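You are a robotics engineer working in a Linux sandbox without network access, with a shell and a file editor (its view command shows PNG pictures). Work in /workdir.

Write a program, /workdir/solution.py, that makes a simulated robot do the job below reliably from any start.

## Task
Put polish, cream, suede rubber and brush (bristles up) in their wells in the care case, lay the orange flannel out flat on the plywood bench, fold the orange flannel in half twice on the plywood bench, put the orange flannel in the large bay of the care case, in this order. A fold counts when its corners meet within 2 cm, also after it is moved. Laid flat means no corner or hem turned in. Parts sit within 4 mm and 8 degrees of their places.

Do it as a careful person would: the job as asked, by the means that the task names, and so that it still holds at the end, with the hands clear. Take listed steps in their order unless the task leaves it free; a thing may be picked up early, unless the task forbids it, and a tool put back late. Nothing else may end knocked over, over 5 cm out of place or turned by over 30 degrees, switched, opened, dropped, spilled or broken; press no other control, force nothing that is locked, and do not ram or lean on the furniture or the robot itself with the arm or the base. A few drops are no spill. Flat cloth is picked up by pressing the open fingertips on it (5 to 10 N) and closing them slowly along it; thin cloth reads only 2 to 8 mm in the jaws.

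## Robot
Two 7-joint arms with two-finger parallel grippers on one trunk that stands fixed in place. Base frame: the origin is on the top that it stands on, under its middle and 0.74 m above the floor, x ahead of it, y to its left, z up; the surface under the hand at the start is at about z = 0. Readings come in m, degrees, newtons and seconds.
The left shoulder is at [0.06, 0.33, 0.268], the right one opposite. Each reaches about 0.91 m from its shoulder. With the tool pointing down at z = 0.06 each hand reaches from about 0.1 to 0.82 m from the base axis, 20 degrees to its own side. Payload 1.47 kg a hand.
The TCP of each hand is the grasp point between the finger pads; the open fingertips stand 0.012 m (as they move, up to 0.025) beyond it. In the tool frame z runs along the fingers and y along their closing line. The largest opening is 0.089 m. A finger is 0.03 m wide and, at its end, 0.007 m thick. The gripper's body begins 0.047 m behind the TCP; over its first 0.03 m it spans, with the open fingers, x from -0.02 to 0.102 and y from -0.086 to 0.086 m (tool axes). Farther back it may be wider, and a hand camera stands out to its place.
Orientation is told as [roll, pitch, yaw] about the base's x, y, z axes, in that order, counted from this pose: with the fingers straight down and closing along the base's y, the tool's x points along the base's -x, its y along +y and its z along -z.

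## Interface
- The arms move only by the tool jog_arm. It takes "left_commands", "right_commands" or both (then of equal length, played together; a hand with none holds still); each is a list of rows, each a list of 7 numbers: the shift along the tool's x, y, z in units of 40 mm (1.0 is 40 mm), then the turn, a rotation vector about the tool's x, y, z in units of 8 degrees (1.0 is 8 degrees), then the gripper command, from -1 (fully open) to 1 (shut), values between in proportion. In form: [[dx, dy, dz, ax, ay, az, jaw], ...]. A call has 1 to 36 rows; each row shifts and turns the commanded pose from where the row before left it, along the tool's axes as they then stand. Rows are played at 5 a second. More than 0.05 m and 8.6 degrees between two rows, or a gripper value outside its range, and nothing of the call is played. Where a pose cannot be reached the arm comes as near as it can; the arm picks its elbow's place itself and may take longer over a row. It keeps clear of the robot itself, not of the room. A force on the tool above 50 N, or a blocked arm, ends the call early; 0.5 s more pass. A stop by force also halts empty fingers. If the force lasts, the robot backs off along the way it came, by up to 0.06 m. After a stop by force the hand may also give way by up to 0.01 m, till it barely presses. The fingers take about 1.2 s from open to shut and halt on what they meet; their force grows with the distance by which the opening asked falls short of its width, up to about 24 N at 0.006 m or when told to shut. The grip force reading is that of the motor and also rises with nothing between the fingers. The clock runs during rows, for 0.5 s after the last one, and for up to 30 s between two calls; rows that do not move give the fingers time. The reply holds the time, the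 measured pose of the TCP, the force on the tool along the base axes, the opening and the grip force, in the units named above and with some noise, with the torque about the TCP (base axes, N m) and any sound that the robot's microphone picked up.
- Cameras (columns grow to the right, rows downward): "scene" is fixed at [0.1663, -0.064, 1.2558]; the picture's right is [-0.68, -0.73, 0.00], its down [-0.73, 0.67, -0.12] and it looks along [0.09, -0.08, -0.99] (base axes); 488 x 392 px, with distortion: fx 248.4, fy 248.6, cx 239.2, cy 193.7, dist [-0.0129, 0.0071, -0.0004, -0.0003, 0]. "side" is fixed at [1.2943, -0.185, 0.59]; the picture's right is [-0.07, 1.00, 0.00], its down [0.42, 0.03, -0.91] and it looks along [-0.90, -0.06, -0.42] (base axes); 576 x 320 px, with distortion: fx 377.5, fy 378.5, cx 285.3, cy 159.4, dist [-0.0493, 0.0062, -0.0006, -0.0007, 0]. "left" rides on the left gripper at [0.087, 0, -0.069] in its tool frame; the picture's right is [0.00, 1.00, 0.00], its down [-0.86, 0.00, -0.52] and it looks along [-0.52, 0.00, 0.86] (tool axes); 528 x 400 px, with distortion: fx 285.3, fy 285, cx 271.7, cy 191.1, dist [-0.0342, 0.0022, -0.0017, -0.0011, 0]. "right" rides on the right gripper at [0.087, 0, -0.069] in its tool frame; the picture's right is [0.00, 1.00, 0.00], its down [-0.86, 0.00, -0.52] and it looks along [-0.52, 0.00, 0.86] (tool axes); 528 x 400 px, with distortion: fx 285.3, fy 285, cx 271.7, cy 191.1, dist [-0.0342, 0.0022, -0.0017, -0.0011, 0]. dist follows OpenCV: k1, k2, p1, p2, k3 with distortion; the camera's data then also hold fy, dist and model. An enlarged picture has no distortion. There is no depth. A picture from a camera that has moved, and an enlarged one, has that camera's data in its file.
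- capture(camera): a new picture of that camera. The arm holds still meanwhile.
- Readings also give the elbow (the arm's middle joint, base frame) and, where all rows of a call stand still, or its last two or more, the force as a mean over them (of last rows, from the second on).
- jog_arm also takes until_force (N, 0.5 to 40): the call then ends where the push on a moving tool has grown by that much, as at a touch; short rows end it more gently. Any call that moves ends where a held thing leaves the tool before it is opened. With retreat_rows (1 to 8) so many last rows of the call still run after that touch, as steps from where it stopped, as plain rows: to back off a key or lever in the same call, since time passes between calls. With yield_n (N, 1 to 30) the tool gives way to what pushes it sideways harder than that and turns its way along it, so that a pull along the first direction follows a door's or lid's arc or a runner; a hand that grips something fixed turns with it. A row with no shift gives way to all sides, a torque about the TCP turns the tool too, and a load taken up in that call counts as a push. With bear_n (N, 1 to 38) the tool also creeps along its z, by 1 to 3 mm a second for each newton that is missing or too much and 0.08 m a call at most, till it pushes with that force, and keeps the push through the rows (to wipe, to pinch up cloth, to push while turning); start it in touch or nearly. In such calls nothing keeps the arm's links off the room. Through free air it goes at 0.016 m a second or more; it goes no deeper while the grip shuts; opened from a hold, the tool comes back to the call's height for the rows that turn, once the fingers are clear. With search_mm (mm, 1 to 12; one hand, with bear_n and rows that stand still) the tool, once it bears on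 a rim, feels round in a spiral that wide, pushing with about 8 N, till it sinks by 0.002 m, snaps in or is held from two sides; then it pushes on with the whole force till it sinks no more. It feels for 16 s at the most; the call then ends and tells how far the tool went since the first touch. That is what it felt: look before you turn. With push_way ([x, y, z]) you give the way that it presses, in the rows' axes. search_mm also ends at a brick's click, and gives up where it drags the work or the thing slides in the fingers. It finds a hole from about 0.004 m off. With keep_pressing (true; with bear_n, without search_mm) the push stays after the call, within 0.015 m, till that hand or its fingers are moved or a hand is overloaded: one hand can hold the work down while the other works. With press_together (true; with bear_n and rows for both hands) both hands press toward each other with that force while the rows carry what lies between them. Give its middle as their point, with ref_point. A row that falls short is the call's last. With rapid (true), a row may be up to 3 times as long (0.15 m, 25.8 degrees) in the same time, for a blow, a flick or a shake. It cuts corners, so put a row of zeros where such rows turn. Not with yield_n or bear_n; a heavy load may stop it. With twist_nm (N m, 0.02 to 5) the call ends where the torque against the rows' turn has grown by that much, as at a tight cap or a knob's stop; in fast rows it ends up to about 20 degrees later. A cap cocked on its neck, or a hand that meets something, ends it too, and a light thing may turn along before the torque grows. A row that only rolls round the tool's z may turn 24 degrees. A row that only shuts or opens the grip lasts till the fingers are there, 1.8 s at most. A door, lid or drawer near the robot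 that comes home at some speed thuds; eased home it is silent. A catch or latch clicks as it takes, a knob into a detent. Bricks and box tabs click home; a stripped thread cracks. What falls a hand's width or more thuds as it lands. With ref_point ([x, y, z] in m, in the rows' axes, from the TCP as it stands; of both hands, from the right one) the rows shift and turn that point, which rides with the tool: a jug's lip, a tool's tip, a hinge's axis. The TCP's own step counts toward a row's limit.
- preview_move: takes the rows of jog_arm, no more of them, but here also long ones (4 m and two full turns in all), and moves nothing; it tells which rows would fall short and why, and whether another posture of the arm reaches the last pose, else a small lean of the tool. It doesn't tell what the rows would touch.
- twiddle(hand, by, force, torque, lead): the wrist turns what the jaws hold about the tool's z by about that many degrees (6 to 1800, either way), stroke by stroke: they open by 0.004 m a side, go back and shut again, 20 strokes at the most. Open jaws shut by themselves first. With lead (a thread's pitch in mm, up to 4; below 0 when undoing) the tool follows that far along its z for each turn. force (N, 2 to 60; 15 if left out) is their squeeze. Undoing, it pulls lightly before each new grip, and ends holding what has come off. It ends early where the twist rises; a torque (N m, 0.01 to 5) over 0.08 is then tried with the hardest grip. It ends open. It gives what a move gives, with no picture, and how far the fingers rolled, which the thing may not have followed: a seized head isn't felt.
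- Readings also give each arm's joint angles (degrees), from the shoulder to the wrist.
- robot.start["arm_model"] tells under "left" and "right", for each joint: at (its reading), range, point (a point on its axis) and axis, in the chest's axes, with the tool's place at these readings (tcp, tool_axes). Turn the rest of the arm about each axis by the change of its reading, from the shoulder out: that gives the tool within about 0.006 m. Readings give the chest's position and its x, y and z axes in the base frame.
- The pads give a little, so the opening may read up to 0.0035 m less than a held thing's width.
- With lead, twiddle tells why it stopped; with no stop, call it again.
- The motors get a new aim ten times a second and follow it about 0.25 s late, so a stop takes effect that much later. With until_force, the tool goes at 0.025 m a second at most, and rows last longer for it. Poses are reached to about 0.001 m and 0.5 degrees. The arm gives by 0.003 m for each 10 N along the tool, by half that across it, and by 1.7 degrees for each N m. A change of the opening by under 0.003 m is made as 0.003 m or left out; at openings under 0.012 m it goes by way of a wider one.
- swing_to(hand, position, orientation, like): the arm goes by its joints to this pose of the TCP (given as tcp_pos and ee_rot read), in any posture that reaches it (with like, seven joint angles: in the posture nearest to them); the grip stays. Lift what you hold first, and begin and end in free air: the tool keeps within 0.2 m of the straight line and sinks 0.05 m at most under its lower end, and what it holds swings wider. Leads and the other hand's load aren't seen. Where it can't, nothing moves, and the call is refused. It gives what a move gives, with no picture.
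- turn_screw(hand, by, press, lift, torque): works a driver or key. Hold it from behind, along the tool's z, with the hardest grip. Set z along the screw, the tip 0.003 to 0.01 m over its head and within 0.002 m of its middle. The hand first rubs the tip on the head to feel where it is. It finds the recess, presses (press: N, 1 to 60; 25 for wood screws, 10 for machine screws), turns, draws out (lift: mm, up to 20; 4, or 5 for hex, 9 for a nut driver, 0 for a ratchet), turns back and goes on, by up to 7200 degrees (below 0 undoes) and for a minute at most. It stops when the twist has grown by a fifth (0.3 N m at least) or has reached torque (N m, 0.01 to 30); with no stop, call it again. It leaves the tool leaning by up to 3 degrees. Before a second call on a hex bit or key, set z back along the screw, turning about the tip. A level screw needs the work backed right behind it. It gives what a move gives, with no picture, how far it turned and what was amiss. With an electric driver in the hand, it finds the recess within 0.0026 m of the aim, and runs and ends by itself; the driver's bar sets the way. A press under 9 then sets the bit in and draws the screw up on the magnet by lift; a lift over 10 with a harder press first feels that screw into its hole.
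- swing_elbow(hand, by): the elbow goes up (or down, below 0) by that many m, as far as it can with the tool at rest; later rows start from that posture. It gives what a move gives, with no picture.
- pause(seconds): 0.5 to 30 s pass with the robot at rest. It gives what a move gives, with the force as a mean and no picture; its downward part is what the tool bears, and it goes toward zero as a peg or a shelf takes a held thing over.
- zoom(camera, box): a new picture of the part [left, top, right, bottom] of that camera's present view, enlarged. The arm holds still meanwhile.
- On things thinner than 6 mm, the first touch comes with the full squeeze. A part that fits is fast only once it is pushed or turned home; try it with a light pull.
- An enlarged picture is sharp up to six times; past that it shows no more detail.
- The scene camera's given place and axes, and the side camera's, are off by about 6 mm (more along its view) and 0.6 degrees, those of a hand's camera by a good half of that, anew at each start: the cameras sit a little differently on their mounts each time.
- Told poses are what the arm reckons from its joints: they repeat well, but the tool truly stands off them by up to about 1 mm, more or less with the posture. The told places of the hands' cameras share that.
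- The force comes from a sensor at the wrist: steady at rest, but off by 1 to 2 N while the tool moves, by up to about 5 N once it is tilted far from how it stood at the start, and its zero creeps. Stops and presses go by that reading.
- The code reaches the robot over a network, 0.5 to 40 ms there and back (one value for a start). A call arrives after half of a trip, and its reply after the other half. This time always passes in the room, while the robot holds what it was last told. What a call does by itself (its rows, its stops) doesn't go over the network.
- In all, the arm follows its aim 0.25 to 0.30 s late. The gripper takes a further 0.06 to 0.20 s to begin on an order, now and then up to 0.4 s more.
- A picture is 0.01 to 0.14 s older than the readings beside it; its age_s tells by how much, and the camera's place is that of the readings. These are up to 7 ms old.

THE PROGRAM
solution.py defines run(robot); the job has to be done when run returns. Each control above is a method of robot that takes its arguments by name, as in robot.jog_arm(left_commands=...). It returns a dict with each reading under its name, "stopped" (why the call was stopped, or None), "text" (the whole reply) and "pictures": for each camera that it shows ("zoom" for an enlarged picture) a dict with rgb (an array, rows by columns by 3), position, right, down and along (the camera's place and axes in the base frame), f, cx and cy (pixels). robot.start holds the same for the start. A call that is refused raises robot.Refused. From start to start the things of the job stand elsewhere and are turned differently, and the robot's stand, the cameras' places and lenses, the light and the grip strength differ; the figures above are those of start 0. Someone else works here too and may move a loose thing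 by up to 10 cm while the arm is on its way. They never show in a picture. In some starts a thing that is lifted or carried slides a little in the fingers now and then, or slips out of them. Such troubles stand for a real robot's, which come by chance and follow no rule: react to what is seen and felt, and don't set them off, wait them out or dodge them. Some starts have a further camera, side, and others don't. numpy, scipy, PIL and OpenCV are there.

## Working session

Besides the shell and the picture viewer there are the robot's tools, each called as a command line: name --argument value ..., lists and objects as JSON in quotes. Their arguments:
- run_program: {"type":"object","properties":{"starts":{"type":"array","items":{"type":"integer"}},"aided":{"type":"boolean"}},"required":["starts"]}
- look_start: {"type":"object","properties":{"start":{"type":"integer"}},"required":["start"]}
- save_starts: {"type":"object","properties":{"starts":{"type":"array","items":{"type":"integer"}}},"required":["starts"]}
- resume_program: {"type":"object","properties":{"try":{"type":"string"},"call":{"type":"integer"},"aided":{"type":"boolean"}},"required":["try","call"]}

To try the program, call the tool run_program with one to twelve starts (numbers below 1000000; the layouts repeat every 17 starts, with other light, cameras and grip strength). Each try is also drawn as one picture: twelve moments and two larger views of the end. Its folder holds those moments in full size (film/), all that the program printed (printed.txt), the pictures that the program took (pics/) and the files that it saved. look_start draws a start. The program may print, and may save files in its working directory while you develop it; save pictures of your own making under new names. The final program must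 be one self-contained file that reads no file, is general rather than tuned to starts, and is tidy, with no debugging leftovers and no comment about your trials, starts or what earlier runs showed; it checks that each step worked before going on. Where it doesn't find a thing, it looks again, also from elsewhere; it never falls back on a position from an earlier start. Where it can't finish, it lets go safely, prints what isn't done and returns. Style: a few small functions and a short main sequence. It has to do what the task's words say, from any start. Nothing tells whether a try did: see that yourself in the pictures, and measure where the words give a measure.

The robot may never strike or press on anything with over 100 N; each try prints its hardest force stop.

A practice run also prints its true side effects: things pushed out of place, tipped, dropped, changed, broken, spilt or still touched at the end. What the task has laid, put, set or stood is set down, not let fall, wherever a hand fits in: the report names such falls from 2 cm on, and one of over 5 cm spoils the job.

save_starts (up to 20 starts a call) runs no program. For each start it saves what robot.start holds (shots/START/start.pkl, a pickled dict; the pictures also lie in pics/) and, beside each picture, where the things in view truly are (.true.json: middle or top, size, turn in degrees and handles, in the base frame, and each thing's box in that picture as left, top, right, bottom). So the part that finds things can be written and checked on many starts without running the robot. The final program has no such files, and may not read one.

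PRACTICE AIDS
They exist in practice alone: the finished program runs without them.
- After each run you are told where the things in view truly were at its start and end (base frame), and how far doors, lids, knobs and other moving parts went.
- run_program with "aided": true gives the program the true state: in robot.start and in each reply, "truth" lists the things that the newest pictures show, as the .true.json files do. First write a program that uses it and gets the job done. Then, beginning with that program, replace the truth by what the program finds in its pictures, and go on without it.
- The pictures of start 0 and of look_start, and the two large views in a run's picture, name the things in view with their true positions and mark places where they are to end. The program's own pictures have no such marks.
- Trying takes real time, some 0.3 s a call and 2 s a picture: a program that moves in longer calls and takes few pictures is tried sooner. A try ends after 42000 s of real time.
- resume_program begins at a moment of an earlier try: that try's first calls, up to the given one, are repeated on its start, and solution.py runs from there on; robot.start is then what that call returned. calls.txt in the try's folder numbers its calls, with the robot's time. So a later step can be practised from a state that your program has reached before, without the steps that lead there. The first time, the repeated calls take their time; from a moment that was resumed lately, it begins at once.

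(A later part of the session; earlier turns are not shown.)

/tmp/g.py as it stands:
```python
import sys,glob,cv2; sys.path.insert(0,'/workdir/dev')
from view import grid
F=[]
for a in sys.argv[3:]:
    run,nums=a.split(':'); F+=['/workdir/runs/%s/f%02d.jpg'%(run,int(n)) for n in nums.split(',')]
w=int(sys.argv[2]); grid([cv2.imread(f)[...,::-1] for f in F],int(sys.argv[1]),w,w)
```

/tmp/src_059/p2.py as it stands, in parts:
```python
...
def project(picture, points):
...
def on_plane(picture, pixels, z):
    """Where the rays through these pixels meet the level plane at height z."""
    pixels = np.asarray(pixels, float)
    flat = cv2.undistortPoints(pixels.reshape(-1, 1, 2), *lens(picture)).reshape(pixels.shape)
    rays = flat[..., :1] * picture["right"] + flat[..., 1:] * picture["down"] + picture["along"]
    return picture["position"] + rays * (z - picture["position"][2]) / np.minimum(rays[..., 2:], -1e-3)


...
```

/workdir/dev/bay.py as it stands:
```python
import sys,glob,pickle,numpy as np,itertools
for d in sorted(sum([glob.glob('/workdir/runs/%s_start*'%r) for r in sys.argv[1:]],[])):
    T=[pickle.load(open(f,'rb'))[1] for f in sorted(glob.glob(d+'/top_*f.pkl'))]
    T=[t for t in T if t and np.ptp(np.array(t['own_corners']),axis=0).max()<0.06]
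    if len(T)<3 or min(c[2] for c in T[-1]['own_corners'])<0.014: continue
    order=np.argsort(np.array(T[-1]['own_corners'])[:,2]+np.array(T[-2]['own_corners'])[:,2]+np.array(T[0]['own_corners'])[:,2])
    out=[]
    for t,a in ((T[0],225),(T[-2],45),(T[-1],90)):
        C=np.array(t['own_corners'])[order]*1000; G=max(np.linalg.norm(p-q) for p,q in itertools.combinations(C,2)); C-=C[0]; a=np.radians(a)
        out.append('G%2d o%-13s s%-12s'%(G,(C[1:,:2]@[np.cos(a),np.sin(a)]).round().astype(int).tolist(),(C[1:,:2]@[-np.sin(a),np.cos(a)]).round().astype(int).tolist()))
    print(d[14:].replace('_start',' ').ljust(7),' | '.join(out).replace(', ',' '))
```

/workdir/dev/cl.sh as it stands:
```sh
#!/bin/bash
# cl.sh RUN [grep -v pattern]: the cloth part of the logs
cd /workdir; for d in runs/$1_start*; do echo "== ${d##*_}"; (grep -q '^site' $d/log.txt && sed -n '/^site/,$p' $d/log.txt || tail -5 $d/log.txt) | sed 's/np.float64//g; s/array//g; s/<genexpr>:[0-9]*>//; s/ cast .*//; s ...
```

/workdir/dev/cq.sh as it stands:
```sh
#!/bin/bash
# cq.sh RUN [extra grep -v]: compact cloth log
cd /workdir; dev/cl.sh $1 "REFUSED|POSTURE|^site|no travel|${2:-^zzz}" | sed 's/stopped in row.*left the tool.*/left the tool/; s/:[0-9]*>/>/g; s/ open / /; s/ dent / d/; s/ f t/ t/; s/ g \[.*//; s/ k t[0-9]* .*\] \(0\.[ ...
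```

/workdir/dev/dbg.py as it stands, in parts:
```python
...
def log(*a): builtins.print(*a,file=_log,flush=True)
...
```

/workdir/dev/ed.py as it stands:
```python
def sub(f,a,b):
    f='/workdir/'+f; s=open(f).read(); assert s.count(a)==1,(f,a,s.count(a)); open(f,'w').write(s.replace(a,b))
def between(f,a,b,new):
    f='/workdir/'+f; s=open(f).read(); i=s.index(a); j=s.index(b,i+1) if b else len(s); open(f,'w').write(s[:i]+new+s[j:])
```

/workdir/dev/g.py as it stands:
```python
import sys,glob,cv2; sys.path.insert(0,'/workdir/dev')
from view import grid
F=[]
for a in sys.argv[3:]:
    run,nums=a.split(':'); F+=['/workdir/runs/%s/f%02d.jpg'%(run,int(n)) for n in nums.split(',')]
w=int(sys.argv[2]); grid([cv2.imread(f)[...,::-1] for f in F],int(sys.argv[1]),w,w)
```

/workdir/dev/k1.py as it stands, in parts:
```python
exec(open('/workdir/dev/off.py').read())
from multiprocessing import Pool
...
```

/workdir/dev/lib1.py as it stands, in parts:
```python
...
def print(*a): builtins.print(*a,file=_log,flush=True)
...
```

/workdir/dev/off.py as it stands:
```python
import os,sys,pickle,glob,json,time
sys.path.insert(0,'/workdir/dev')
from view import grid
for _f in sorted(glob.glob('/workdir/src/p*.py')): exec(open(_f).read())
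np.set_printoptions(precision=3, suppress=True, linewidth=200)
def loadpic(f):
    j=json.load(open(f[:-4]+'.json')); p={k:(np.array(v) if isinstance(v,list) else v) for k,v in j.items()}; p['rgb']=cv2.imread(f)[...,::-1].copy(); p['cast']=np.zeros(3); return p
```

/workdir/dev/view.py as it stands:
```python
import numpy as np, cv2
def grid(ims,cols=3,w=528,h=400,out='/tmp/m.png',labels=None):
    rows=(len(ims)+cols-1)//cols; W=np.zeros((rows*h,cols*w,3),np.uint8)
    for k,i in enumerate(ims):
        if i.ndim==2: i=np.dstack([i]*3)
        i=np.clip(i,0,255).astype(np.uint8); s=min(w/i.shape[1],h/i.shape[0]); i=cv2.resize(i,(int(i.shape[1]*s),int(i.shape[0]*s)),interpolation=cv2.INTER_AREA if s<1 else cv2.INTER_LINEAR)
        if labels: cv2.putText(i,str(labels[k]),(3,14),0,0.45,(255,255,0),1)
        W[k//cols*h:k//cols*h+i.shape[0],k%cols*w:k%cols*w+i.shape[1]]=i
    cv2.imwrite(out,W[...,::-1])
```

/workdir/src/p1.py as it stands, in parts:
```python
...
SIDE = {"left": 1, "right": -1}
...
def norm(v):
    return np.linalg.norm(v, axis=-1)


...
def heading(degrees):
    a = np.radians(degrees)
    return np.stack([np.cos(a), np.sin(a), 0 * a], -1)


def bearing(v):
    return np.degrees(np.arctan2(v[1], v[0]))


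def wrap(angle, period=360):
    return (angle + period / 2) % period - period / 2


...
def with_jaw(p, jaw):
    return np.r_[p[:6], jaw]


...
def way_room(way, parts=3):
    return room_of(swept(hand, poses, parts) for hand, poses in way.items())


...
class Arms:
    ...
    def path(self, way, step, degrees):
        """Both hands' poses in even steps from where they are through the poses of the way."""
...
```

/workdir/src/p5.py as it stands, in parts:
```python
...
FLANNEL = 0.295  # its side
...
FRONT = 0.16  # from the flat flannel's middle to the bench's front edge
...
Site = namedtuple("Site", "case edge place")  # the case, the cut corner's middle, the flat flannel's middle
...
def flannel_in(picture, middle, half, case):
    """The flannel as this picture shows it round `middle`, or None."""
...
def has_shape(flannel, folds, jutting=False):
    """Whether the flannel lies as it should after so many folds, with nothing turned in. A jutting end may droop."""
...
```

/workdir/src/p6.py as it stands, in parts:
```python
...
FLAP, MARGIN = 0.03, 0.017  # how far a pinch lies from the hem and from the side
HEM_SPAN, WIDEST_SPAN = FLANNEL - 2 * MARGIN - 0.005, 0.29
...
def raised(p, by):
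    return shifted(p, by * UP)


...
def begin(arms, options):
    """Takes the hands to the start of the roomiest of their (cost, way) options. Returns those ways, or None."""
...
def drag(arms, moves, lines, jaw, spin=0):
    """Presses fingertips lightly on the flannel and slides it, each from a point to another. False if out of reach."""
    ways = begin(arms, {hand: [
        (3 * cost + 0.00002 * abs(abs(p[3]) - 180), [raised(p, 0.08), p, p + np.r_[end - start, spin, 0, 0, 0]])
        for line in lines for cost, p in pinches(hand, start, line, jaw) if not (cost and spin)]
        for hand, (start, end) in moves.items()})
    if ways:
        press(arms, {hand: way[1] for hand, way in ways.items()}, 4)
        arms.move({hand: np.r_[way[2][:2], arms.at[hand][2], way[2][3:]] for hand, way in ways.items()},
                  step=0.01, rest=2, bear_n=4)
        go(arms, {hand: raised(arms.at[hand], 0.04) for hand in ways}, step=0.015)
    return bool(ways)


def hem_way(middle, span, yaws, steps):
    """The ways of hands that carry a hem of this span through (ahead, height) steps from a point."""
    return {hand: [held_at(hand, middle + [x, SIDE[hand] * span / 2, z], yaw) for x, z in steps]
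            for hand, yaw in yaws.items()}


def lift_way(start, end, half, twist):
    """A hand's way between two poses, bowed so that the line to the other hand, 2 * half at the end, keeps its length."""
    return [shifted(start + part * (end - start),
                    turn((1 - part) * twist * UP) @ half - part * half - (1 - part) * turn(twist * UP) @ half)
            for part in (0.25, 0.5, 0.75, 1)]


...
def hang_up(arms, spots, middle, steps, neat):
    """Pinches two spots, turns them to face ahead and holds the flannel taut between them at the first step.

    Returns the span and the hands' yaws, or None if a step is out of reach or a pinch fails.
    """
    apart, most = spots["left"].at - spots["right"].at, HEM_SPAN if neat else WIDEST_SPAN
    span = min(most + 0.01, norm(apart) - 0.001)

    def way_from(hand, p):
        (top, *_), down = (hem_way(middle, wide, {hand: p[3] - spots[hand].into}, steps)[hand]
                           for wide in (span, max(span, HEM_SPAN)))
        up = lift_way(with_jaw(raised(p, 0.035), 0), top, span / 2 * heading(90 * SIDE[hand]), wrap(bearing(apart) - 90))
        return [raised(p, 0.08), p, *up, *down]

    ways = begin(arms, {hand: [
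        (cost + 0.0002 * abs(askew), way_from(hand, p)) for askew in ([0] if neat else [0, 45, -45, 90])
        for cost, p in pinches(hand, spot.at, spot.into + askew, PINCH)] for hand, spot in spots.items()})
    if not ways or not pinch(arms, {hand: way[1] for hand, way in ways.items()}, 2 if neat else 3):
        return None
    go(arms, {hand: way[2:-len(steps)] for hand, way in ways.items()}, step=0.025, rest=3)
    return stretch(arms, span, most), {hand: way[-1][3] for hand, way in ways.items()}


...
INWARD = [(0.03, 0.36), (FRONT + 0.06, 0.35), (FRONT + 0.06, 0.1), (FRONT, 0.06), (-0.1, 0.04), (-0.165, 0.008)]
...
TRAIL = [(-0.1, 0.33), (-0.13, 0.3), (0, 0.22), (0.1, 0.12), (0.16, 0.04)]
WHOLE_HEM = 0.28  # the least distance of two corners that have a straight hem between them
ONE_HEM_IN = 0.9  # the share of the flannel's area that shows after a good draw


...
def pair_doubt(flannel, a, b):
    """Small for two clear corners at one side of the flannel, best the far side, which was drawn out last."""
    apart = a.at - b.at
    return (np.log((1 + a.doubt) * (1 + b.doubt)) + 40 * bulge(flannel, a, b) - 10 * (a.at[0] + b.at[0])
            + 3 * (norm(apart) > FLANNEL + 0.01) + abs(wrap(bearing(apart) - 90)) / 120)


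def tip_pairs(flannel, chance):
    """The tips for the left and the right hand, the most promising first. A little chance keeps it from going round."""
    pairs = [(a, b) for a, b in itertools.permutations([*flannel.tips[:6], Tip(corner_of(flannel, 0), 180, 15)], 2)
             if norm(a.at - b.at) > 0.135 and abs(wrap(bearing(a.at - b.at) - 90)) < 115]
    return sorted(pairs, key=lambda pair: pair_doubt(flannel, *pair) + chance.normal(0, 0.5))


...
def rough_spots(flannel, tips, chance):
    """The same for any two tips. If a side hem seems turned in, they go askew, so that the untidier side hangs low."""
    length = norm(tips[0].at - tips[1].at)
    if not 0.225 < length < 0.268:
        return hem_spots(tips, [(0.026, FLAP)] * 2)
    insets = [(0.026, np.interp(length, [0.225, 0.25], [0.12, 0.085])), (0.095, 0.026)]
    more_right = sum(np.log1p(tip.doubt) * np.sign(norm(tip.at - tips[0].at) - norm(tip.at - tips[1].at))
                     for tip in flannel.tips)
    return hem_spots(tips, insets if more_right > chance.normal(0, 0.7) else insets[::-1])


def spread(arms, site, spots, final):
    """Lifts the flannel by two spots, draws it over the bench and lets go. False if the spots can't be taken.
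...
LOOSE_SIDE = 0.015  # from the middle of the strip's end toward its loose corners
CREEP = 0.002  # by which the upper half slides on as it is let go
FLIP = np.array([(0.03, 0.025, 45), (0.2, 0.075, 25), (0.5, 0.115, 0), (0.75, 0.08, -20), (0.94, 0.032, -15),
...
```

```bash
cd /workdir; rm -rf bak/src_065; cp -r src bak/src_065; sed -n '/^site/,$p' runs/065_start58/log.txt | grep -v "^   no:" | cut -c1-260 | sed 's/ g \[.*//' | head -70; python dev/bay.py 065
```

```text
site [ 0.442 -0.111  0.228] edge err out/along [0.8 6.1] front err 1.5 cast {'left': array([0.0149, 0.0201, 0.    ]), 'right': array([0.0237, 0.0319, 0.    ])} mount {'left': array([-0.002 ,  0.0022,  0.0046,  0.1616,  0.1775,  0.1156]), 'right': array([ 0.002
#0 f t482 [240, 178] dent 93 r28 s31 [] open 0.31
   pinch F8-F1 l=6.2 r=2.2 [3.8, 2.4]
   sp 140>170
#1 f t542 [227, 227] dent 62 r22 s48 [] open 0.49
   pinch F1-c0</0/45 l1=1.4 r=1.3 [2.4, 2.8]
   sp 111>111
#2 f t605 [247, 245] dent 57 r26 s49 [] open 0.49
   pinch a6-F1 l=2.2 r=2.1 [1.8, 2.1]
   sp 161>179
  STOP t 652.9 stopped in row 30 (left hand): the held thing left the tool; the commanded pose is now the measured  jog_arm {} [[7.0, 22.9, -0.4, 111.8, 0.6, 45.1, -83.5], [41.9, 41.3, -4.3, 85.4, 4.2, 42.2, 126.2]]
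  MISHAP t662 flatten:1350><genexpr>:1350>spread:1634>spread:1313>go:1103 [0.0003, 0.0021]
#3 f t679 [290, 234] dent 108 r23 s51 [] open 0.51
   pinch F1-F8</0/45 l2=3.2 r=1.1 [2.4, 2.1]
   sp 97>97
  STOP t 718.3 stopped in row 28 (right hand): the held thing left the tool; the commanded pose is now the measured jog_arm {} [[7.7, 27.3, 2.4, 101.7, -2.2, 49.7, 101.3], [38.7, 41.9, -0.4, 86.1, 0.0, 29.1, -96.6]]
  MISHAP t728 flatten:1350><genexpr>:1350>spread:1634>spread:1313>go:1103 [0.0024, 0.0]
  STOP t 736.1 stopped (left hand): the force on the tool passed its limit at 58 N (the readings are from after the swing_to {'hand': 'right', 'position': [0.27, -0.69, 0.2], 'orientation': [0.0, 0.0, 140.00000000000003], 'like': [-59.74356283647073, -8.240679
  POSTURE right [ 0.27 -0.69  0.2 ] [-60.  -8.   0. 131.  -0.  58. -20.] [54.5, 9.1, 3.1, 120.4, -4.1, 52.4, -62.5]
  REFUSED t 736.1 swing_to right [ 0.5  -0.33  0.28] it found no way there; nothing moved
  no travel t 736.1 {'left': [0.43, 0.11, 0.39, 260.0, 19.7, -3.47]}
#4 f t752 [292, 225] dent 85 r23 s54 [] open 0.55
  STOP t 772.5 stopped in row 4 (right hand): the held thing left the tool; the commanded pose is now the measured  jog_arm {} [[14.7, 17.1, -0.9, 128.0, 0.1, 34.9, 39.0], [53.4, 32.1, 3.0, 107.8, 5.6, 29.1, -25.0]]
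   NOPINCH c1-F3/0/45 l=3.4 r1=2.0 [2.8, 0.0]
  MISHAP t772 flatten:1350><genexpr>:1350>spread:1634>spread:1308>hang_up:1231>pinch:1621>pinch:1142>go:1103 [0.0028, 0.0]
#5 f t789 [293, 216] dent 88 r22 s53 [] open 0.53
   empty34 [0.0, 2.4]
   empty45 [0.0]
  STOP t 836.8 stopped in row 5 (left hand): the held thing left the tool; the commanded pose is now the measured o jog_arm {} [[6.5, 13.9, -0.3, 130.4, -0.4, 35.9, -12.6], [69.1, 52.4, -0.1, 72.9, -26.6, 40.5, 64.6]]
   NOPINCH d1-F3/0/45 l=3.4 r2=3.2 [0.0, 2.4]
  MISHAP t837 flatten:1350><genexpr>:1350>spread:1634>spread:1308>hang_up:1231>pinch:1621>pinch:1142>go:1103 [0.0, 0.0024]
#6 f t853 [290, 214] dent 77 r22 s52 [] open 0.52
   empty34 [2.8, 0.7]
   pinch F1-d1/0/45 l=2.2 r2=2.6 [2.4, 2.1]
  STOP t 910.2 stopped in row 3 (right hand): the held thing left the tool; the commanded pose is now the measured  jog_arm {} [[8.0, -11.5, -0.7, 103.3, -0.1, 88.2, 97.4], [44.6, 4.4, 0.1, 91.7, 0.5, 66.6, -90.4]]
  MISHAP t910 flatten:1350><genexpr>:1350>spread:1634>spread:1308>hang_up:1234>stretch:1629>stretch:1207>go:1103 [0.0024, 0.0]
#7 f t940 [153, 124] dent 38 r25 s16 [] open 0.17
   pinch d15-F24/45/-90 l2=5.9 r2=6.7 [2.8, 3.8]
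   sp 105>141
#8 f t1003 [259, 190] dent 60 r28 s43 [] open 0.43
   pinch c1-F11 l=1.6 r2=2.9 [2.8, 2.1]
   sp 95>95
  SHORT t 1046.1 left [  0.3385   0.2249   0.0648 270.      -0.      -0.       0.    ] [ 0.0051  0.005  -0.0004  1.0756 -2.8184  0.9465  0.    ] [17.0, -13.6, 1.4, 162.6, 6.5, 31.1, 103.9] [8.2, 3.6, -5.1] 
  SHORT t 1046.1 right [   0.3385    0.1299    0.0648 -270.        0.       -0.        0.    ] [-0.0007 -0.0003  0.0039  1.137   3.8376 -1.8214  0.    ] [66.0, 22.8, -7.6, 116.6, 5.6, 36.7, 143.6] [-7.7, -3.1, 5.6] 
  SHORT t 1048.4 left [  0.2747   0.2258   0.0328 270.       1.3896   2.823    0.    ] [ 0.068   0.0059  0.0293  1.5717 -4.1217 -1.6984  0.    ] [16.9, -13.2, 1.2, 162.7, 6.4, 30.8, 104.2] [13.0, 12.9, -10.0] 
  SHORT t 1048.4 right [   0.2735    0.1299    0.0328 -270.        0.       -0.        0.    ] [ 0.0645 -0.0022  0.0338  0.3939  1.4034 -0.4903  0.    ] [66.1, 24.2, -7.9, 114.1, 5.4, 40.6, 144.5] [-12.7, -12.3, 10.7] 
  MISHAP t1048 flatten:1350><genexpr>:1350>spread:1634>spread:1313>go:1103 [0.0028, 0.0021]
#9 f t1064 [262, 203] dent 62 r22 s47 [] open 0.47
   pinch d4-F1/0/45 l2=1.5 r=2.6 [2.4, 2.8]
   sp 89>89
  SHORT t 1108.2 left [  0.3385   0.222    0.0648 270.      -0.      -0.       0.    ] [ 0.0051  0.0067  0.0013  1.7683 -3.3325  0.9964  0.    ] [17.2, -13.9, 1.2, 162.6, 7.2, 31.4, 103.9] [2.8, -15.2, 0.4] 
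  SHORT t 1108.2 right [  0.3385   0.1328   0.0648 -45.       0.      -0.       0.    ] [ 0.0029  0.0012  0.0079 -0.6642  4.4978 -2.4544  0.    ] [54.3, 22.7, 4.6, 116.1, -2.6, 36.1, -73.9] [-2.3, 15.6, 0.3] 
  SHORT t 1110.6 left [  0.2746   0.2228   0.0328 270.       1.309    2.5876   0.    ] [ 0.0668  0.007   0.0291  1.8694 -4.0501 -1.3773  0.    ] [16.9, -13.3, 1.7, 162.8, 6.5, 30.8, 104.9] [4.3, -8.0, -5.2] 
  SHORT t 1110.6 right [  0.2735   0.1328   0.0328 -45.       0.      -0.       0.    ] [ 0.0668 -0.002   0.035  -0.5096  1.4842 -0.0838  0.    ] [53.8, 24.5, 5.0, 113.1, -2.1, 41.2, -74.7] [-3.8, 8.5, 5.7] 
  MISHAP t1111 flatten:1350><genexpr>:1350>spread:1634>spread:1313>go:1103 [0.0024, 0.0049]
#10 f t1126 [254, 193] dent 44 r20 s45 [] open 0.45
   pinch c1-F2 l=1.8 r1=2.8 [2.8, 3.8]
   sp 127>127
#11 f t1192 [285, 191] dent 43 r20 s52 [] open 0.52
  POSTURE left [0.48 0.2  0.14] [ 17.   2.   0. 131.   0.  47.  93.] [34.7, 2.0, -17.5, 131.2, 1.0, 46.9, 92.1]
   pinch d1-F10 l=2.0 r2=2.8 [2.8, 2.1]
   sp 91>91
  SHORT t 1235.3 left [  0.3385   0.223    0.0648 270.      -0.      -0.       0.    ] [ 0.0089  0.005   0.0003  2.567  -1.52    2.634   0.    ] [35.2, -12.2, -17.9, 160.1, -2.7, 33.6, 112.5] [19.2, -1.6, -8.7] 
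  SHORT t 1235.3 right [   0.3385    0.1318    0.0648 -270.        0.       -0.        0.    ] [-0.0094  0.0035  0.007   2.3083  3.1403 -3.3731  0.    ] [66.9, 22.4, -6.9, 116.7, 2.0, 36.7, 146.8] [-19.1, 2.3, 9.3] 
  SHORT t 1239.3 right [   0.2735    0.1318    0.0328 -270.        0.       -0.        0.    ] [-0.0112 -0.001   0.0036  1.6921  0.7381 -1.2787  0.    ] [71.8, 22.9, -5.3, 122.2, 2.2, 33.8, 153.5] [-31.3, -4.2, 14.2] 
  STOP t 1244.5 stopped in row 1 (left hand): the force on the tool passed its limit at 59 N (the readings are from  jog_arm {} [[36.5, -41.8, -13.1, 170.9, -7.0, 56.9, 125.1], [75.4, 11.2, -4.4, 123.6, -3.6, 42.6, 160.0]]
  no travel t 1244.5 {'left': [0.43, 0.11, 0.39, 260.0, 19.7, -3.47]}
#12 f t1260 [267, 192] dent 33 r19 s49 [] open 0.48
   pinch c0-F2 l=1.5 r1=3.1 [2.8, 3.8]
   sp 129>129
065 51  G 8 o[4 6 7]     s[-2 -3 1]  | G 8 o[3 6 7]     s[-1 -3 1]  | G 6 o[3 2 1]     s[-3 -5 -2]
065 52  G12 o[2 11 8]    s[-2 2 5]   | G12 o[2 11 8]    s[-2 2 5]   | G 7 o[2 4 0]     s[-4 -1 0] 
065 53  G 7 o[-4 3 -4]   s[-3 0 2]   | G 8 o[-4 4 -4]   s[-3 -1 2]  | G14 o[-4 -3 -13] s[-3 -2 0] 
065 54  G14 o[-4 8 5]    s[-3 5 6]   | G14 o[-2 11 8]   s[-2 4 7]   | G10 o[-2 8 0]    s[-2 2 4]  
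065 55  G 9 o[-1 5 6]    s[-1 1 2]   | G11 o[-1 6 8]    s[-1 1 2]   | G 5 o[-2 0 -1]   s[-2 -1 -1]
065 56  G12 o[2 8 6]     s[-2 3 4]   | G13 o[2 8 7]     s[-2 3 4]   | G 8 o[1 3 0]     s[-4 1 1]  
065 57  G12 o[3 9 11]    s[-3 1 2]   | G12 o[2 9 11]    s[-2 1 2]   | G 6 o[3 4 4]     s[-4 -2 -2]
065 59  G 9 o[-1 -2 -6]  s[0 -2 -2]  | G14 o[-1 -1 -6]  s[-1 -3 -4] | G19 o[-3 -8 -17] s[-3 -6 -7]
065 60  G 6 o[1 2 0]     s[-4 -5 -4] | G 9 o[1 3 0]     s[-4 -6 -6] | G11 o[0 0 -5]    s[-5 -8 -9]
065 61  G10 o[2 6 8]     s[-2 -3 -2] | G10 o[3 6 8]     s[-3 -3 -2] | G 9 o[3 1 2]     s[-3 -6 -6]
065 62  G10 o[-5 6 0]    s[-1 0 0]   | G10 o[-5 6 0]    s[-1 0 0]   | G12 o[-11 -2 -10] s[-3 -5 -5]
```

```bash
cd /workdir; python dev/g.py 7 230 065_start58:0,1,2,3,4,5,6,7,8,9,10,11,12,13;  dev/cq.sh 065 "^   no:|^   sp |empty|bay \[|faces|SHORT" | sed 's/ [lr][12]*=[-0-9.]*//g; s/ \[[0-9.]*\.[0-9], *[0-9.]*\]//g; s/ r[0-9]* / /; s/ t[0-9]* / /; s/#[0-9]* \[[0-9,]*\]/|/; s/\[\[.*\]\]//' | tr '\n' ' ' | sed 's/==/\n==/g; s/  */ /g' | grep -v start58
```

```text
 
== start51 | d63 0.28 F14-d0 | d43 0.87 b0-c0 | d8 0.90 a0-d0 EDGE | d5 0.85 | d6 [0] 1.00 | d7 [1] 0.50 | d8 [1] 0.51 | d5 [2] 0.27 G 9 | d5 [2] 0.27 G 8 | d6 [2] 0.27 G 8 | d5 [2] 0.26 G 6 END t743 0.26 G 6 
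== start52 | d61 0.26 F4-d1 | d59 0.45 b1-F0/45/45 | d7 0.64 a1-F0> | d95 0.69 b1-c4>/45/0 | d138 0.73 d0-c0 | d8 0.89 a1-b0 EDGE | d6 0.83 | d9 [0] 1.00 | d5 [1] 0.50 | d6 0.52 | d6 [2] 0.27 G 12 | d6 [2] 0.27 G 13 | d7 [2] 0.27 G 12 | d5 [2] 0.26 G 7 END t1173 0.26 G 7 
== start53 | d80 0.30 F7-d7 | d75 0.78 b1-c0> | d104 0.81 a0-d1 | d8 0.90 b0-c0 EDGE | d4 0.84 | d8 [0] 1.00 | d6 [1] 0.51 | d8 [1] 0.51 | d5 [2] 0.27 G 8 | d5 [2] 0.27 G 9 | d6 [2] 0.27 G 8 | d5 [2] 0.26 G 14 END t772 0.26 G 14 
== start54 | d64 0.28 F11-d1 | d49 0.70 F0-c0</0/45 | d67 0.72 a0-d0 | d12 0.90 b0-c0 EDGE | d7 0.85 | d7 [0] 1.00 | d7 [1] 0.50 | d14 [1] 0.50 | d14 0.51 | d9 [2] 0.27 G 14 | d9 [2] 0.27 G 15 | d9 [2] 0.27 G 15 | d6 [2] 0.26 G 11 END t792 0.26 G 11 
== start55 | d56 0.33 F6-d1 | d72 0.71 F15-c0 | d73 0.63 F1-d0 | d17 0.58 F1-c0 | d19 0.61 F0-d0 | d88 0.78 b2-c1 | d7 0.90 a0-d1 EDGE | d9 0.79 | d5 [0] 1.00 | d6 [1] 0.52 | d11 [1] 0.52 | d6 [2] 0.27 G 9 | d6 [2] 0.27 G 10 | d6 [2] 0.27 G 11 | d5 [2] 0.26 G 5 END t1037 0.26 G 5 
== start56 | d72 0.27 F4-d6 | d45 0.61 F4-c0</0/45 | d91 0.70 a3-F1</0/45 | d99 0.81 b1-c0 | d11 0.91 a0-d1 EDGE | d6 0.83 | d6 [0] 1.00 | d12 [1] 0.50 | d10 [1] 0.52 | d9 [2] 0.27 G 12 | d9 [2] 0.27 G 12 | d9 [2] 0.27 G 14 | d11 [2] 0.26 G 9 END t832 0.26 G 9 
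== start57 | d42 0.30 F10-d0 | d59 0.66 F1-c0> | d85 0.58 F2-d1 | d27 0.61 F0-c0</0/45 | d88 0.61 b0-a0 | d21 0.88 c1-d1 EDGE | d7 0.83 | d7 [0] 1.00 | d5 [1] 0.51 | d6 [1] 0.51 | d5 [2] 0.27 G 12 | d5 [2] 0.27 G 12 | d6 [2] 0.27 G 12 | d5 [2] 0.26 G 7 END t933 0.26 G 7 
== start59 | d74 0.29 F4-d9 | d83 0.64 b3-c1</0/-45 | d95 0.64 a1-F5/0/45 | d60 0.89 b1-c0 EDGE | d6 0.83 | d6 [0] 1.00 | d6 [1] 0.52 | d7 [1] 0.51 | d7 [2] 0.27 G 10 | d7 [2] 0.27 G 11 | d7 [2] 0.27 G 14 | d7 [2] 0.27 G 19 END t900 0.27 G 19 
== start60 | d73 0.30 F11-d1 | d35 0.67 STOP t 320.1 left the tool xF0-c0</0/45 MISHAP t320 flatten>spread>spread>hang_up>pinch>pinch>go:1103 | d50 0.63 F0-c0</0/45 | d93 0.57 a0-F4/0/45 | d37 0.60 b1-F0 | d19 0.71 a0-F1> | d90 0.66 b3-c1 | d10 0.89 a0-d0 EDGE | d6 0.84 | d6 [0] 1.00 | d6 [1] 0.51 | d7 [1] 0.51 | d6 [2] 0.27 G 7 | d5 [2] 0.27 G 7 | d7 [2] 0.27 G 9 | d5 [2] 0.27 G 11 END t957 0.27 G 11 
== start61 | d79 0.32 F10-d1 | d28 0.64 b3-c0</0/45 | d102 0.58 b1-a0 | d7 0.91 c0-d1 EDGE | d5 0.83 | d7 [0] 1.00 | d5 [1] 0.52 | d7 [1] 0.51 | d6 [2] 0.27 G 10 | d6 [2] 0.27 G 10 | d5 [2] 0.26 G 10 | d4 [2] 0.27 G 9 END t822 0.27 G 9 
== start62 | d56 0.32 F8-d1 | d55 0.63 STOP t 378.3 left the tool xF1-c0</0/-45 MISHAP t378 flatten>spread>spread>hang_up>pinch>pinch>go:1103 | d57 0.60 F1-c0< STOP t 447.2 left the tool MISHAP t455 flatten>spread>spread>go:1103 [0.0015,0.0] | d73 0.50 F1-F3/0/-45 | d69 0.55 a0-b0 | d12 0.87 d0-c0 EDGE | d6 0.83 | d8 [0] 1.00 | d6 [1] 0.53 | d8 [1] 0.52 | d7 [2] 0.27 G 11 | d7 [2] 0.27 G 11 | d7 [2] 0.27 G 11 | d6 [2] 0.25 G 12 END t878 0.25 G 12 
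```

View /tmp/m.png

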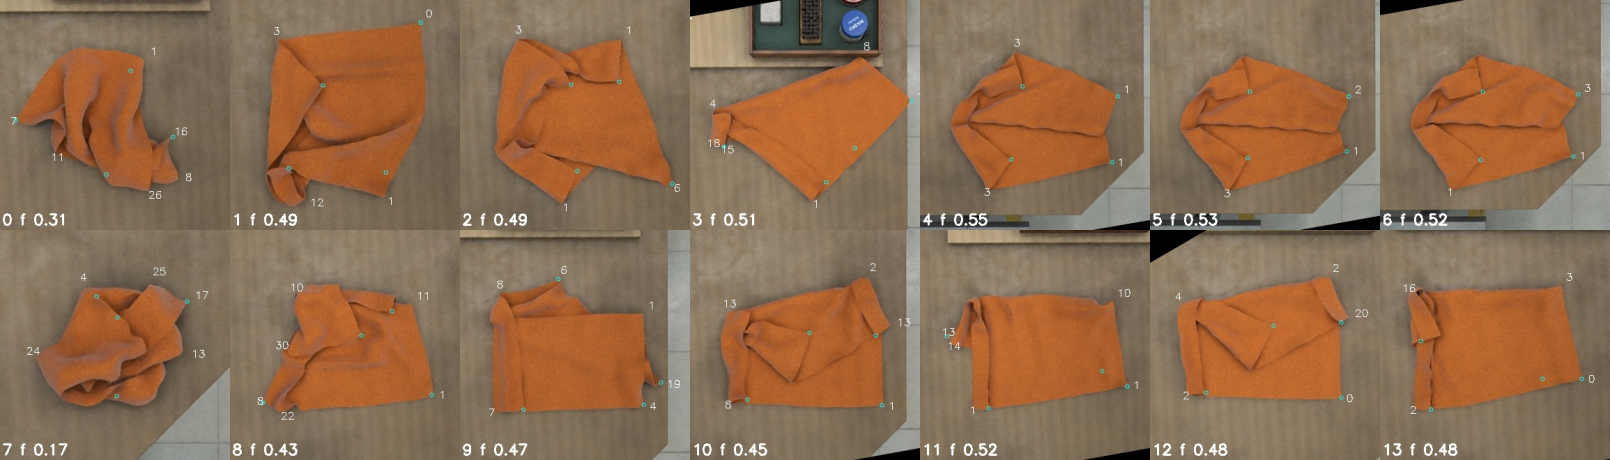

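```bash
cd /workdir; grep -h -B3 "SHORT" runs/06[0-5]*/log.txt | grep "SHORT\|sp " | sed 's/\[[^]]*\] \(\[[^]]*\]\) \[[^]]*\] /\1 /' | cut -c1-130 | head -30; for s in 53 59 62 55 52; do echo $s $(grep "bay \[" runs/065_start$s/log.txt | tr -d ',' | sed 's/ *bay//'); done
```

```text
  SHORT t 278.0 right [-0.002  -0.0017 -0.0066  0.0019 -0.2159  0.3917  0.    ] [0.0, 0.3, -0.2] 
  SHORT t 528.8 right [-0.0019 -0.0017 -0.0066  0.0008 -0.2395  0.4824  0.    ] [-0.2, -0.2, 0.2] 
   sp 184>202
  SHORT t 240.5 right [ 0.0011 -0.006  -0.0054 -0.3012 -1.3974  0.7032  0.    ] [0.1, 0.2, 0.0] 
  SHORT t 327.6 right [-0.002  -0.0026 -0.0063 -0.1173 -0.482   0.5934  0.    ] [-0.2, 0.3, -0.3] 
   sp 183>201
  SHORT t 480.1 right [ 0.0002 -0.0047 -0.0056 -0.0005 -0.6005  0.299   0.    ] [0.1, -0.4, 0.1] 
  SHORT t 69.2 right [-0.0016 -0.003  -0.0068 -0.0564 -0.3148  0.2951  0.    ] [0.2, 0.4, 0.4] 
   sp 154>178
  SHORT t 220.6 right [ 0.0003 -0.0058 -0.0058  0.1983 -0.9979  0.5049  0.    ] [0.0, -0.1, -0.4] 
   sp 206>230
  SHORT t 389.1 right [-0.001  -0.002  -0.0069  0.0011 -0.2721  0.4195  0.    ] [0.1, -0.1, -0.2] 
   sp 203>215
  SHORT t 453.6 right [-0.0026 -0.002  -0.0064  0.1005 -0.3114  0.3915  0.    ] [-0.1, 0.6, -0.5] 
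   sp 206>218
  SHORT t 513.8 right [-0.0027 -0.0017 -0.0065 -0.0008 -0.3076  0.3942  0.    ] [0.5, 0.6, -0.6] 
   sp 208>214
  SHORT t 572.4 right [-0.0015 -0.0024 -0.0065  0.     -0.1986  0.4007  0.    ] [0.2, 1.2, 0.1] 
   sp 112>118
  SHORT t 130.4 right [-0.0016 -0.0019 -0.0077 -0.0003 -0.347   0.3736  0.    ] [-0.1, -0.1, 0.1] 
   sp 126>150
  SHORT t 133.2 right [-0.0018 -0.0026 -0.0065  0.0005 -0.3083  0.2915  0.    ] [0.1, 0.0, 0.2] 
   sp 136>154
  SHORT t 199.3 right [-0.0031 -0.002  -0.0067  0.      0.      0.      0.    ] [-0.2, -0.1, 0.0] 
   sp 128>164
  SHORT t 146.1 right [-0.0007 -0.0026 -0.0066 -0.1396 -0.5214  0.3676  0.    ] [0.5, 0.1, 0.0] 
   sp 139>175
  SHORT t 131.7 right [-0.0005 -0.0034 -0.0067 -0.0004 -0.3494  0.2189  0.    ] [-0.7, 0.1, 0.3] 
   sp 198>234
  SHORT t 197.0 right [-0.0021 -0.0019 -0.0067  0.1015 -0.2744  0.4184  0.    ] [-0.2, 0.0, -0.2] 
53 [70 62 71 69] [43 41 39 38] [71 64 74 71] [39 37 37 35] [76 66 79 75] [20 24 18 18]
59 [72 64 76 73] [37 35 36 39] [72 64 77 74] [35 33 37 38] [75 66 83 80] [21 23 18 21]
62 [71 61 69 64] [42 34 38 40] [73 63 73 64] [38 32 31 37] [74 65 76 66] [21 19 18 23]
55 [66 72 69 73] [51 44 37 35] [71 72 71 73] [46 42 36 34] [77 78 76 78] [23 22 19 18]
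52 [13 19 18 20] [47 24 32 38] [17 19 19 19] [37 22 31 37] [19 19 21 23] [25 18 21 23]
```

```bash
cd /workdir; python - <<'E'
exec(open('dev/off.py').read())
for mid in ([0.4385,0.177,0],[0.387,0.222,0]):
  for yaws in ((270,-270),(270,-45),(225,-225),(90,-90),(270,-90),(90,-270),(180,-180),(315,-315)):
    print(yaws,[round(1000*way_room(hem_way(np.array(mid),s,dict(zip(SIDE,yaws)),INWARD))) for s in (0.09,0.11,0.125,0.14,0.16,0.2,0.256)])
E
cat dev/h2.py
```

```text
(270, -270) [-46, -27, -12, 3, 6, 6, 6]
(270, -45) [-33, -14, 0, 6, 6, 6, 6]
(225, -225) [-32, -13, 1, 6, 6, 6, 5]
(90, -90) [-62, -48, -35, -21, -27, -30, 6]
(270, -90) [-62, -48, -35, -32, -18, 6, 6]
(90, -270) [-58, -47, -34, -30, -17, 6, 6]
(180, -180) [-51, -32, -17, -2, 5, 4, 3]
(315, -315) [-64, -63, -63, -62, -61, -59, -55]
(270, -270) [-39, -24, -10, 5, 5, 5, 5]
(270, -45) [-35, -15, 0, 5, 5, 5, 5]
(225, -225) [-37, -18, -3, 4, 3, 3, 2]
(90, -90) [-67, -50, -36, -21, -24, -24, 5]
(270, -90) [-67, -50, -36, -28, -14, 5, 5]
(90, -270) [-59, -48, -35, -23, -13, 5, 5]
(180, -180) [-55, -35, -19, -4, 1, 1, 1]
(315, -315) [-79, -78, -77, -77, -76, -75, -72]
__name__='x'
exec(open('/workdir/dev/heaps.py').read())
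def site_of(f):
    s=[l for l in open(os.path.dirname(f)+'/log.txt') if l.startswith('site')][0]; c=np.array([float(x) for x in s[s.index('[')+1:s.index(']')].split()])
    cx=0.392 if c[0]<0.417 else 0.442; cy=-0.16 if c[1]-0.1>-0.185 else -0.21
    edge=np.array([cx+0.1005,cy+0.5675,0]); return Site(c,edge,np.array([cx+0.155-FRONT,max(edge[1]-0.212,c[1]+0.24),0]))
class Fake:
    holding=set()
    def travel(s,g): return True
    def can_go(s,w): s.w=w; return True
GOT=[]
def pinch(arms,poses,neat): GOT.append(poses); return False
for f in sorted(glob.glob('/workdir/runs/%s/top_*.pkl'%sys.argv[1])):
    p,t,m=pickle.load(open(f,'rb')); site=site_of(f); r=flannel_in(p,m,0.3,site.case); K=on_plane(p,project(p,np.array(t['own_corners'])),0.002)
    nm=lambda q:('abcd'[np.argmin(norm((K-q.at)[:,:2]))] if norm((K-q.at)[:,:2]).min()<0.015 else 'F')+'%.0f'%q.doubt
    out=[]; t0=time.time()
    for a,b in tip_pairs(r,np.random.default_rng(0))[:3]:
        GOT.clear(); A=Fake(); spread(A,site,(a,b),False); sp=hem_spots(a,b,0.026)
        out.append('%s-%s %d tw%d: %s'%(nm(a),nm(b),1000*norm(a.at-b.at),wrap(bearing(a.at-b.at)-90),GOT and ['%d/%d'%(wrap(q[3]-90-sp[h].into,180).round(),norm(q[4:6]).round()) for h,q in GOT[0].items()]))
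    print(f[-20:-4],' | '.join(out).replace("'",''),'%.1fs'%(time.time()-t0))
```

```bash
cd /workdir; python - <<'E'
exec(open('dev/ed.py').read())
f='src/p6.py'
between(f,"    def way_from(hand, p):","    ways = begin(arms, {hand: [\n        (cost + 0.0002",'''    def way_from(hand, p):
        slack, taut, wide = (hem_way(middle, length, {hand: p[3] - spots[hand].into}, steps)[hand]
                             for length in (span, min(most, span + 0.012), HEM_SPAN))
        half, twist = span / 2 * heading(90 * SIDE[hand]), wrap(bearing(apart) - 90)
        return [raised(p, 0.08), p, *lift_way(with_jaw(raised(p, 0.035), 0), slack[0], half, twist), *taut, *wide[::-1]]

''')
sub(f,"way[2:-len(steps)]","way[2:6]")
sub(f,"CREEP = 0.002","CREEP = 0.001")
sub(f,"WHOLE_HEM = 0.28  # the least distance of two corners that have a straight hem between them\n",
"WHOLE_HEM = 0.28  # the least distance of two corners that have a straight hem between them\nSHORT_HEM = 0.225  # the least that is left of it when a side hem is turned in\n")
sub(f,"+ 3 * (norm(apart) > FLANNEL + 0.01) +","+ 3 * (norm(apart) > FLANNEL + 0.01) + 5 * (norm(apart) < SHORT_HEM < flannel.size[0] - 0.025)\n            +")
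sub(f,"if not 0.225 < length","if not SHORT_HEM < length")
sub(f,"[0.225, 0.25]","[SHORT_HEM, 0.25]")
sub(f,"norm(a.at - b.at) > 0.135","norm(a.at - b.at) > 0.15")
E
cat > dev/h2.py <<'E'
exec(open('/workdir/dev/off.py').read())
from multiprocessing import Pool
def site_of(f):
    s=[l for l in open(os.path.dirname(f)+'/log.txt') if l.startswith('site')][0]; c=np.array([float(x) for x in s[s.index('[')+1:s.index(']')].split()])
    cx=0.392 if c[0]<0.417 else 0.442; cy=-0.16 if c[1]-0.1>-0.185 else -0.21
    edge=np.array([cx+0.1005,cy+0.5675,0]); return Site(c,edge,np.array([cx+0.155-FRONT,max(edge[1]-0.2,c[1]+0.245),0]))
class Fake:
    holding=set()
    def travel(s,g): return True
    def can_go(s,w): s.w=w; return True
GOT=[]
def pinch(arms,poses,neat): GOT.append(poses); return False
def one(f):
    p,t,m=pickle.load(open(f,'rb')); site=site_of(f); r=flannel_in(p,m,0.3,site.case); K=on_plane(p,project(p,np.array(t['own_corners'])),0.002)
    if not LO<r.share<HI or any(has_shape(r,k,True) for k in (1,2)): return ''
    nm=lambda q:('abcd'[np.argmin(norm((K-q.at)[:,:2]))] if norm((K-q.at)[:,:2]).min()<0.015 else 'F')+'%.0f'%q.doubt
    out=[]; t0=time.time(); ch=np.random.default_rng(0)
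    for a,b in tip_pairs(r,ch):
        GOT.clear(); A=Fake(); sp=rough_spots(r,(a,b),ch); spread(A,site,sp,False)
        out.append('%s-%s %d'%(nm(a),nm(b),1000*norm(a.at-b.at)))
        if GOT: out[-1]+=' tw%d sp%d %s'%(wrap(bearing(a.at-b.at)-90),1000*norm(sp['left'].at-sp['right'].at),' '.join('%d/%d'%(wrap(q[3]-90-sp[h].into,180).round(),norm(q[4:6]).round()) for h,q in GOT[0].items())); break
    else: out.append('TRAIL')
    return '%s %.2f %s %.0fs\n'%(f[-14:-4].replace('/top_','#'),r.share,' | '.join(out),time.time()-t0)
LO,HI=float(sys.argv[1]),float(sys.argv[2])
with Pool(8) as P: print(''.join(P.map(one,sorted(sum([glob.glob('/workdir/runs/%s.pkl'%a) for a in sys.argv[3:]],[])))))
E
python dev/h2.py 0 0.4 '065*/top_00f' '062_start4[5-9]/top_00f' '062_start50/top_00f'; python dev/h2.py 0.4 0.68 '065*/top_*f'
```

```text
45#00f 0.31 c3-d0 208 tw73 sp132 45/0 0/0 6s
46#00f 0.28 F10-d1 150 tw-4 sp127 0/0 0/0 6s
48#00f 0.30 d2-c2 197 tw-81 sp124 0/0 -90/12 3s
49#00f 0.22 F15-F16 165 tw-10 sp141 0/0 0/0 8s
50#00f 0.22 F13-d1 177 | c16-d1 192 tw51 sp115 45/12 0/0 9s
51#00f 0.27 F14-d0 154 tw-3 sp126 0/0 45/0 7s
52#00f 0.26 c1-d1 172 | d1-c1 172 | F28-d1 164 | F4-c1 221 tw-47 sp149 0/0 45/0 16s
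53#00f 0.30 F7-d7 174 tw7 sp127 0/0 0/12 7s
54#00f 0.28 F11-d1 164 tw-7 sp134 0/0 0/0 6s
55#00f 0.33 F6-d1 165 tw29 sp122 0/0 0/12 7s
56#00f 0.27 F4-d6 160 tw-18 sp114 45/0 0/12 3s
57#00f 0.31 F10-d0 165 tw-5 sp128 0/0 0/12 6s
58#00f 0.31 F8-F1 174 tw-16 sp141 0/0 0/0 6s
59#00f 0.28 F4-d9 177 tw-20 sp130 0/0 0/12 5s
60#00f 0.29 F11-d1 170 tw14 sp134 0/0 0/0 5s
61#00f 0.32 F10-c0 223 tw-39 sp159 0/0 45/0 4s
62#00f 0.31 c3-d1 207 tw73 sp130 45/0 0/0 4s

52#01f 0.45 b1-F23 277 tw-103 sp222 0/24 0/12 4s
52#02f 0.63 a1-F0 232 tw9 sp146 0/0 0/0 4s
55#02f 0.63 F0-d0 267 tw91 sp154 -45/0 0/24 6s
55#03f 0.59 F0-c0 246 tw93 sp144 45/24 0/12 3s
55#04f 0.63 F0-d0 265 tw88 sp151 -45/0 0/24 5s
56#01f 0.61 F4-c0 235 tw-4 sp141 0/0 45/0 5s
57#01f 0.66 F1-c0 238 tw-18 sp132 0/0 0/12 7s
57#02f 0.58 d1-c1 284 tw-54 sp234 0/0 0/0 5s
57#03f 0.62 F0-c0 225 tw-13 sp149 0/0 45/0 5s
57#04f 0.61 b0-a0 280 tw36 sp231 0/0 0/0 5s
58#01f 0.48 F1-c0 237 tw11 sp111 0/0 -45/12 6s
58#02f 0.49 a6-F1 221 tw-18 sp161 0/0 0/0 5s
58#03f 0.51 F1-b1 238 | F1-b15 237 | F8-F4 269 tw-110 sp233 0/0 0/12 7s
58#04f 0.54 d1-F3 250 tw-41 sp142 0/12 45/12 5s
58#05f 0.53 F3-c2 266 tw52 sp162 -45/0 -45/24 3s
58#06f 0.52 F1-c3 272 tw53 sp200 0/0 0/0 6s
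58#08f 0.43 d8-c1 257 tw87 sp164 0/0 0/0 3s
58#09f 0.47 F7-d4 234 tw87 sp134 0/0 0/12 4s
58#10f 0.45 F8-c1 228 tw90 sp133 0/0 0/12 6s
58#11f 0.52 F1-d1 261 tw81 sp146 -45/0 0/0 5s
58#12f 0.49 c0-F2 241 tw-88 sp144 0/0 -45/12 3s
58#13f 0.47 d0-F2 260 tw-100 sp151 0/24 -45/24 7s
59#01f 0.63 b3-c1 227 tw-24 sp129 0/0 0/12 4s
59#02f 0.64 a1-F3 294 tw-74 sp230 0/0 0/0 8s
60#01f 0.67 F0-c0 246 tw0 sp133 0/0 45/0 6s
60#02f 0.64 F0-c0 245 tw-8 sp139 0/0 45/0 4s
60#03f 0.57 a0-F10 265 tw-71 sp149 0/0 0/12 6s
60#04f 0.61 b1-F2 263 tw-86 sp154 0/0 -45/12 4s
60#06f 0.66 b3-c1 291 tw33 sp232 0/0 0/0 2s
61#01f 0.64 b3-c0 227 tw0 sp131 0/0 45/12 3s
61#02f 0.59 b1-a0 285 tw45 sp234 0/12 0/0 3s
62#01f 0.63 F1-c0 230 tw-8 sp149 0/0 -45/0 6s
62#02f 0.60 F1-c0 228 tw-11 sp153 0/0 45/0 2s
62#03f 0.49 F1-F3 291 tw-99 sp246 0/12 -45/12 1s
62#04f 0.55 a0-b0 285 tw-15 sp229 0/0 0/0 5s
```

```bash
cd /workdir; python - <<'E'
exec(open('dev/ed.py').read())
f='src/p6.py'
sub(f,"5 * (norm(apart) < SHORT_HEM < flannel.size[0] - 0.025)","5 * (norm(apart) < SHORT_HEM and flannel.share > 0.4)")
sub(f,"norm(a.at - b.at) > 0.15","norm(a.at - b.at) > 0.135")
sub(f,"(0.095, 0.026)]","(0.095, FLAP)]")
import glob,re
n=0
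for f in sorted(glob.glob('runs/06[1-5]*/log.txt')):
    L=open(f).read().split('\nsite')[-1].split('\n')
    n+=sum(l.startswith('   pinch') for l in L)
    for i,l in enumerate(L):
        if 'left the tool' in l:
            j=max(k for k in range(i) if L[k].startswith('#'))
            print(f[5:-8],re.search(r't \S+ stopped in (row \d+ \(\w+)',l)[0].replace('stopped in',''),' '.join(' '.join(x.split()) for x in L[j+1:i+2] if re.match(r'   (pinch|NOPINCH|sp )',x)))
print(n)
E
```

```text
061_start0 t 143.3  row 3 (left pinch b8-c0 l=2.5 r=1.5 [2.0, 2.4] sp 198>240
062_start38 t 363.1  row 4 (left NOPINCH b1-c0 l=1.3 r=0.9 [0.0, 2.7]
062_start41 t 681.2  row 8 (right NOPINCH b1-c1 l=1.5 r=2.5 [] pinch b1-c1 l=1.6 r=2.6 [2.3, 2.1] sp 242>272
064_start12 t 218.2  row 36 (right pinch F1-d0< l=2.0 r=1.3 [1.9, 1.7] sp 134>152
064_start12 t 814.6  row 9 (left pinch d2-c1 l=1.2 r=1.4 [2.4, 2.9]
064_start5 t 421.5  row 9 (right pinch F0-d2> l=2.0 r=1.6 [2.6, 1.6] sp 133>139
064_start8 t 850.8  row 9 (right pinch F0-a0< l=1.1 r=1.1 [2.0, 2.0] sp 171>195
065_start58 t 652.9  row 30 (left pinch a6-F1 l=2.2 r=2.1 [1.8, 2.1] sp 161>179
065_start58 t 718.3  row 28 (right pinch F1-F8</0/45 l2=3.2 r=1.1 [2.4, 2.1] sp 97>97
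065_start58 t 772.5  row 4 (right NOPINCH c1-F3/0/45 l=3.4 r1=2.0 [2.8, 0.0]
065_start58 t 836.8  row 5 (left NOPINCH d1-F3/0/45 l=3.4 r2=3.2 [0.0, 2.4]
065_start58 t 910.2  row 3 (right pinch F1-d1/0/45 l=2.2 r2=2.6 [2.4, 2.1]
065_start60 t 320.1  row 3 (left NOPINCH F0-c0</0/45 l=1.5 r=1.5 [0.0, 2.9]
065_start62 t 378.3  row 4 (left NOPINCH F1-c0</0/-45 l=0.8 r=0.6 [0.0, 2.2]
065_start62 t 447.2  row 30 (right pinch F1-c0< l1=0.8 r=0.5 [1.9, 2.2] sp 153>171
300
```

```bash
cd /workdir; python - <<'E'
import glob,re,collections
C=collections.Counter(); both=0; M=collections.Counter()
for f in sorted(glob.glob('runs/06[1-5]*/log.txt')):
    for m in re.finditer(r'   pinch .*\[([\d.]+), ([\d.]+)\]',open(f).read()):
        a,b=float(m[1]),float(m[2]); C[a]+=1; C[b]+=1; M[max(a,b)]+=1
print(sorted(C.items())); print(sorted(M.items())[:8])
E
```

```text
[(1.5, 1), (1.6, 2), (1.7, 2), (1.8, 1), (1.9, 11), (2.0, 42), (2.1, 19), (2.2, 7), (2.3, 57), (2.4, 130), (2.5, 36), (2.6, 16), (2.7, 29), (2.8, 56), (2.9, 116), (3.0, 13), (3.1, 1), (3.2, 23), (3.3, 4), (3.5, 3), (3.6, 4), (3.7, 2), (3.8, 5), (4.1, 4), (4.3, 2), (4.4, 3), (4.8, 2), (4.9, 1), (5.2, 1), (5.5, 1), (5.7, 1), (6.4, 1), (6.5, 1), (9.2, 1), (10.9, 1), (11.2, 1)]
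[(1.9, 1), (2.0, 6), (2.1, 2), (2.2, 1), (2.3, 14), (2.4, 53), (2.5, 13), (2.6, 7)]
```

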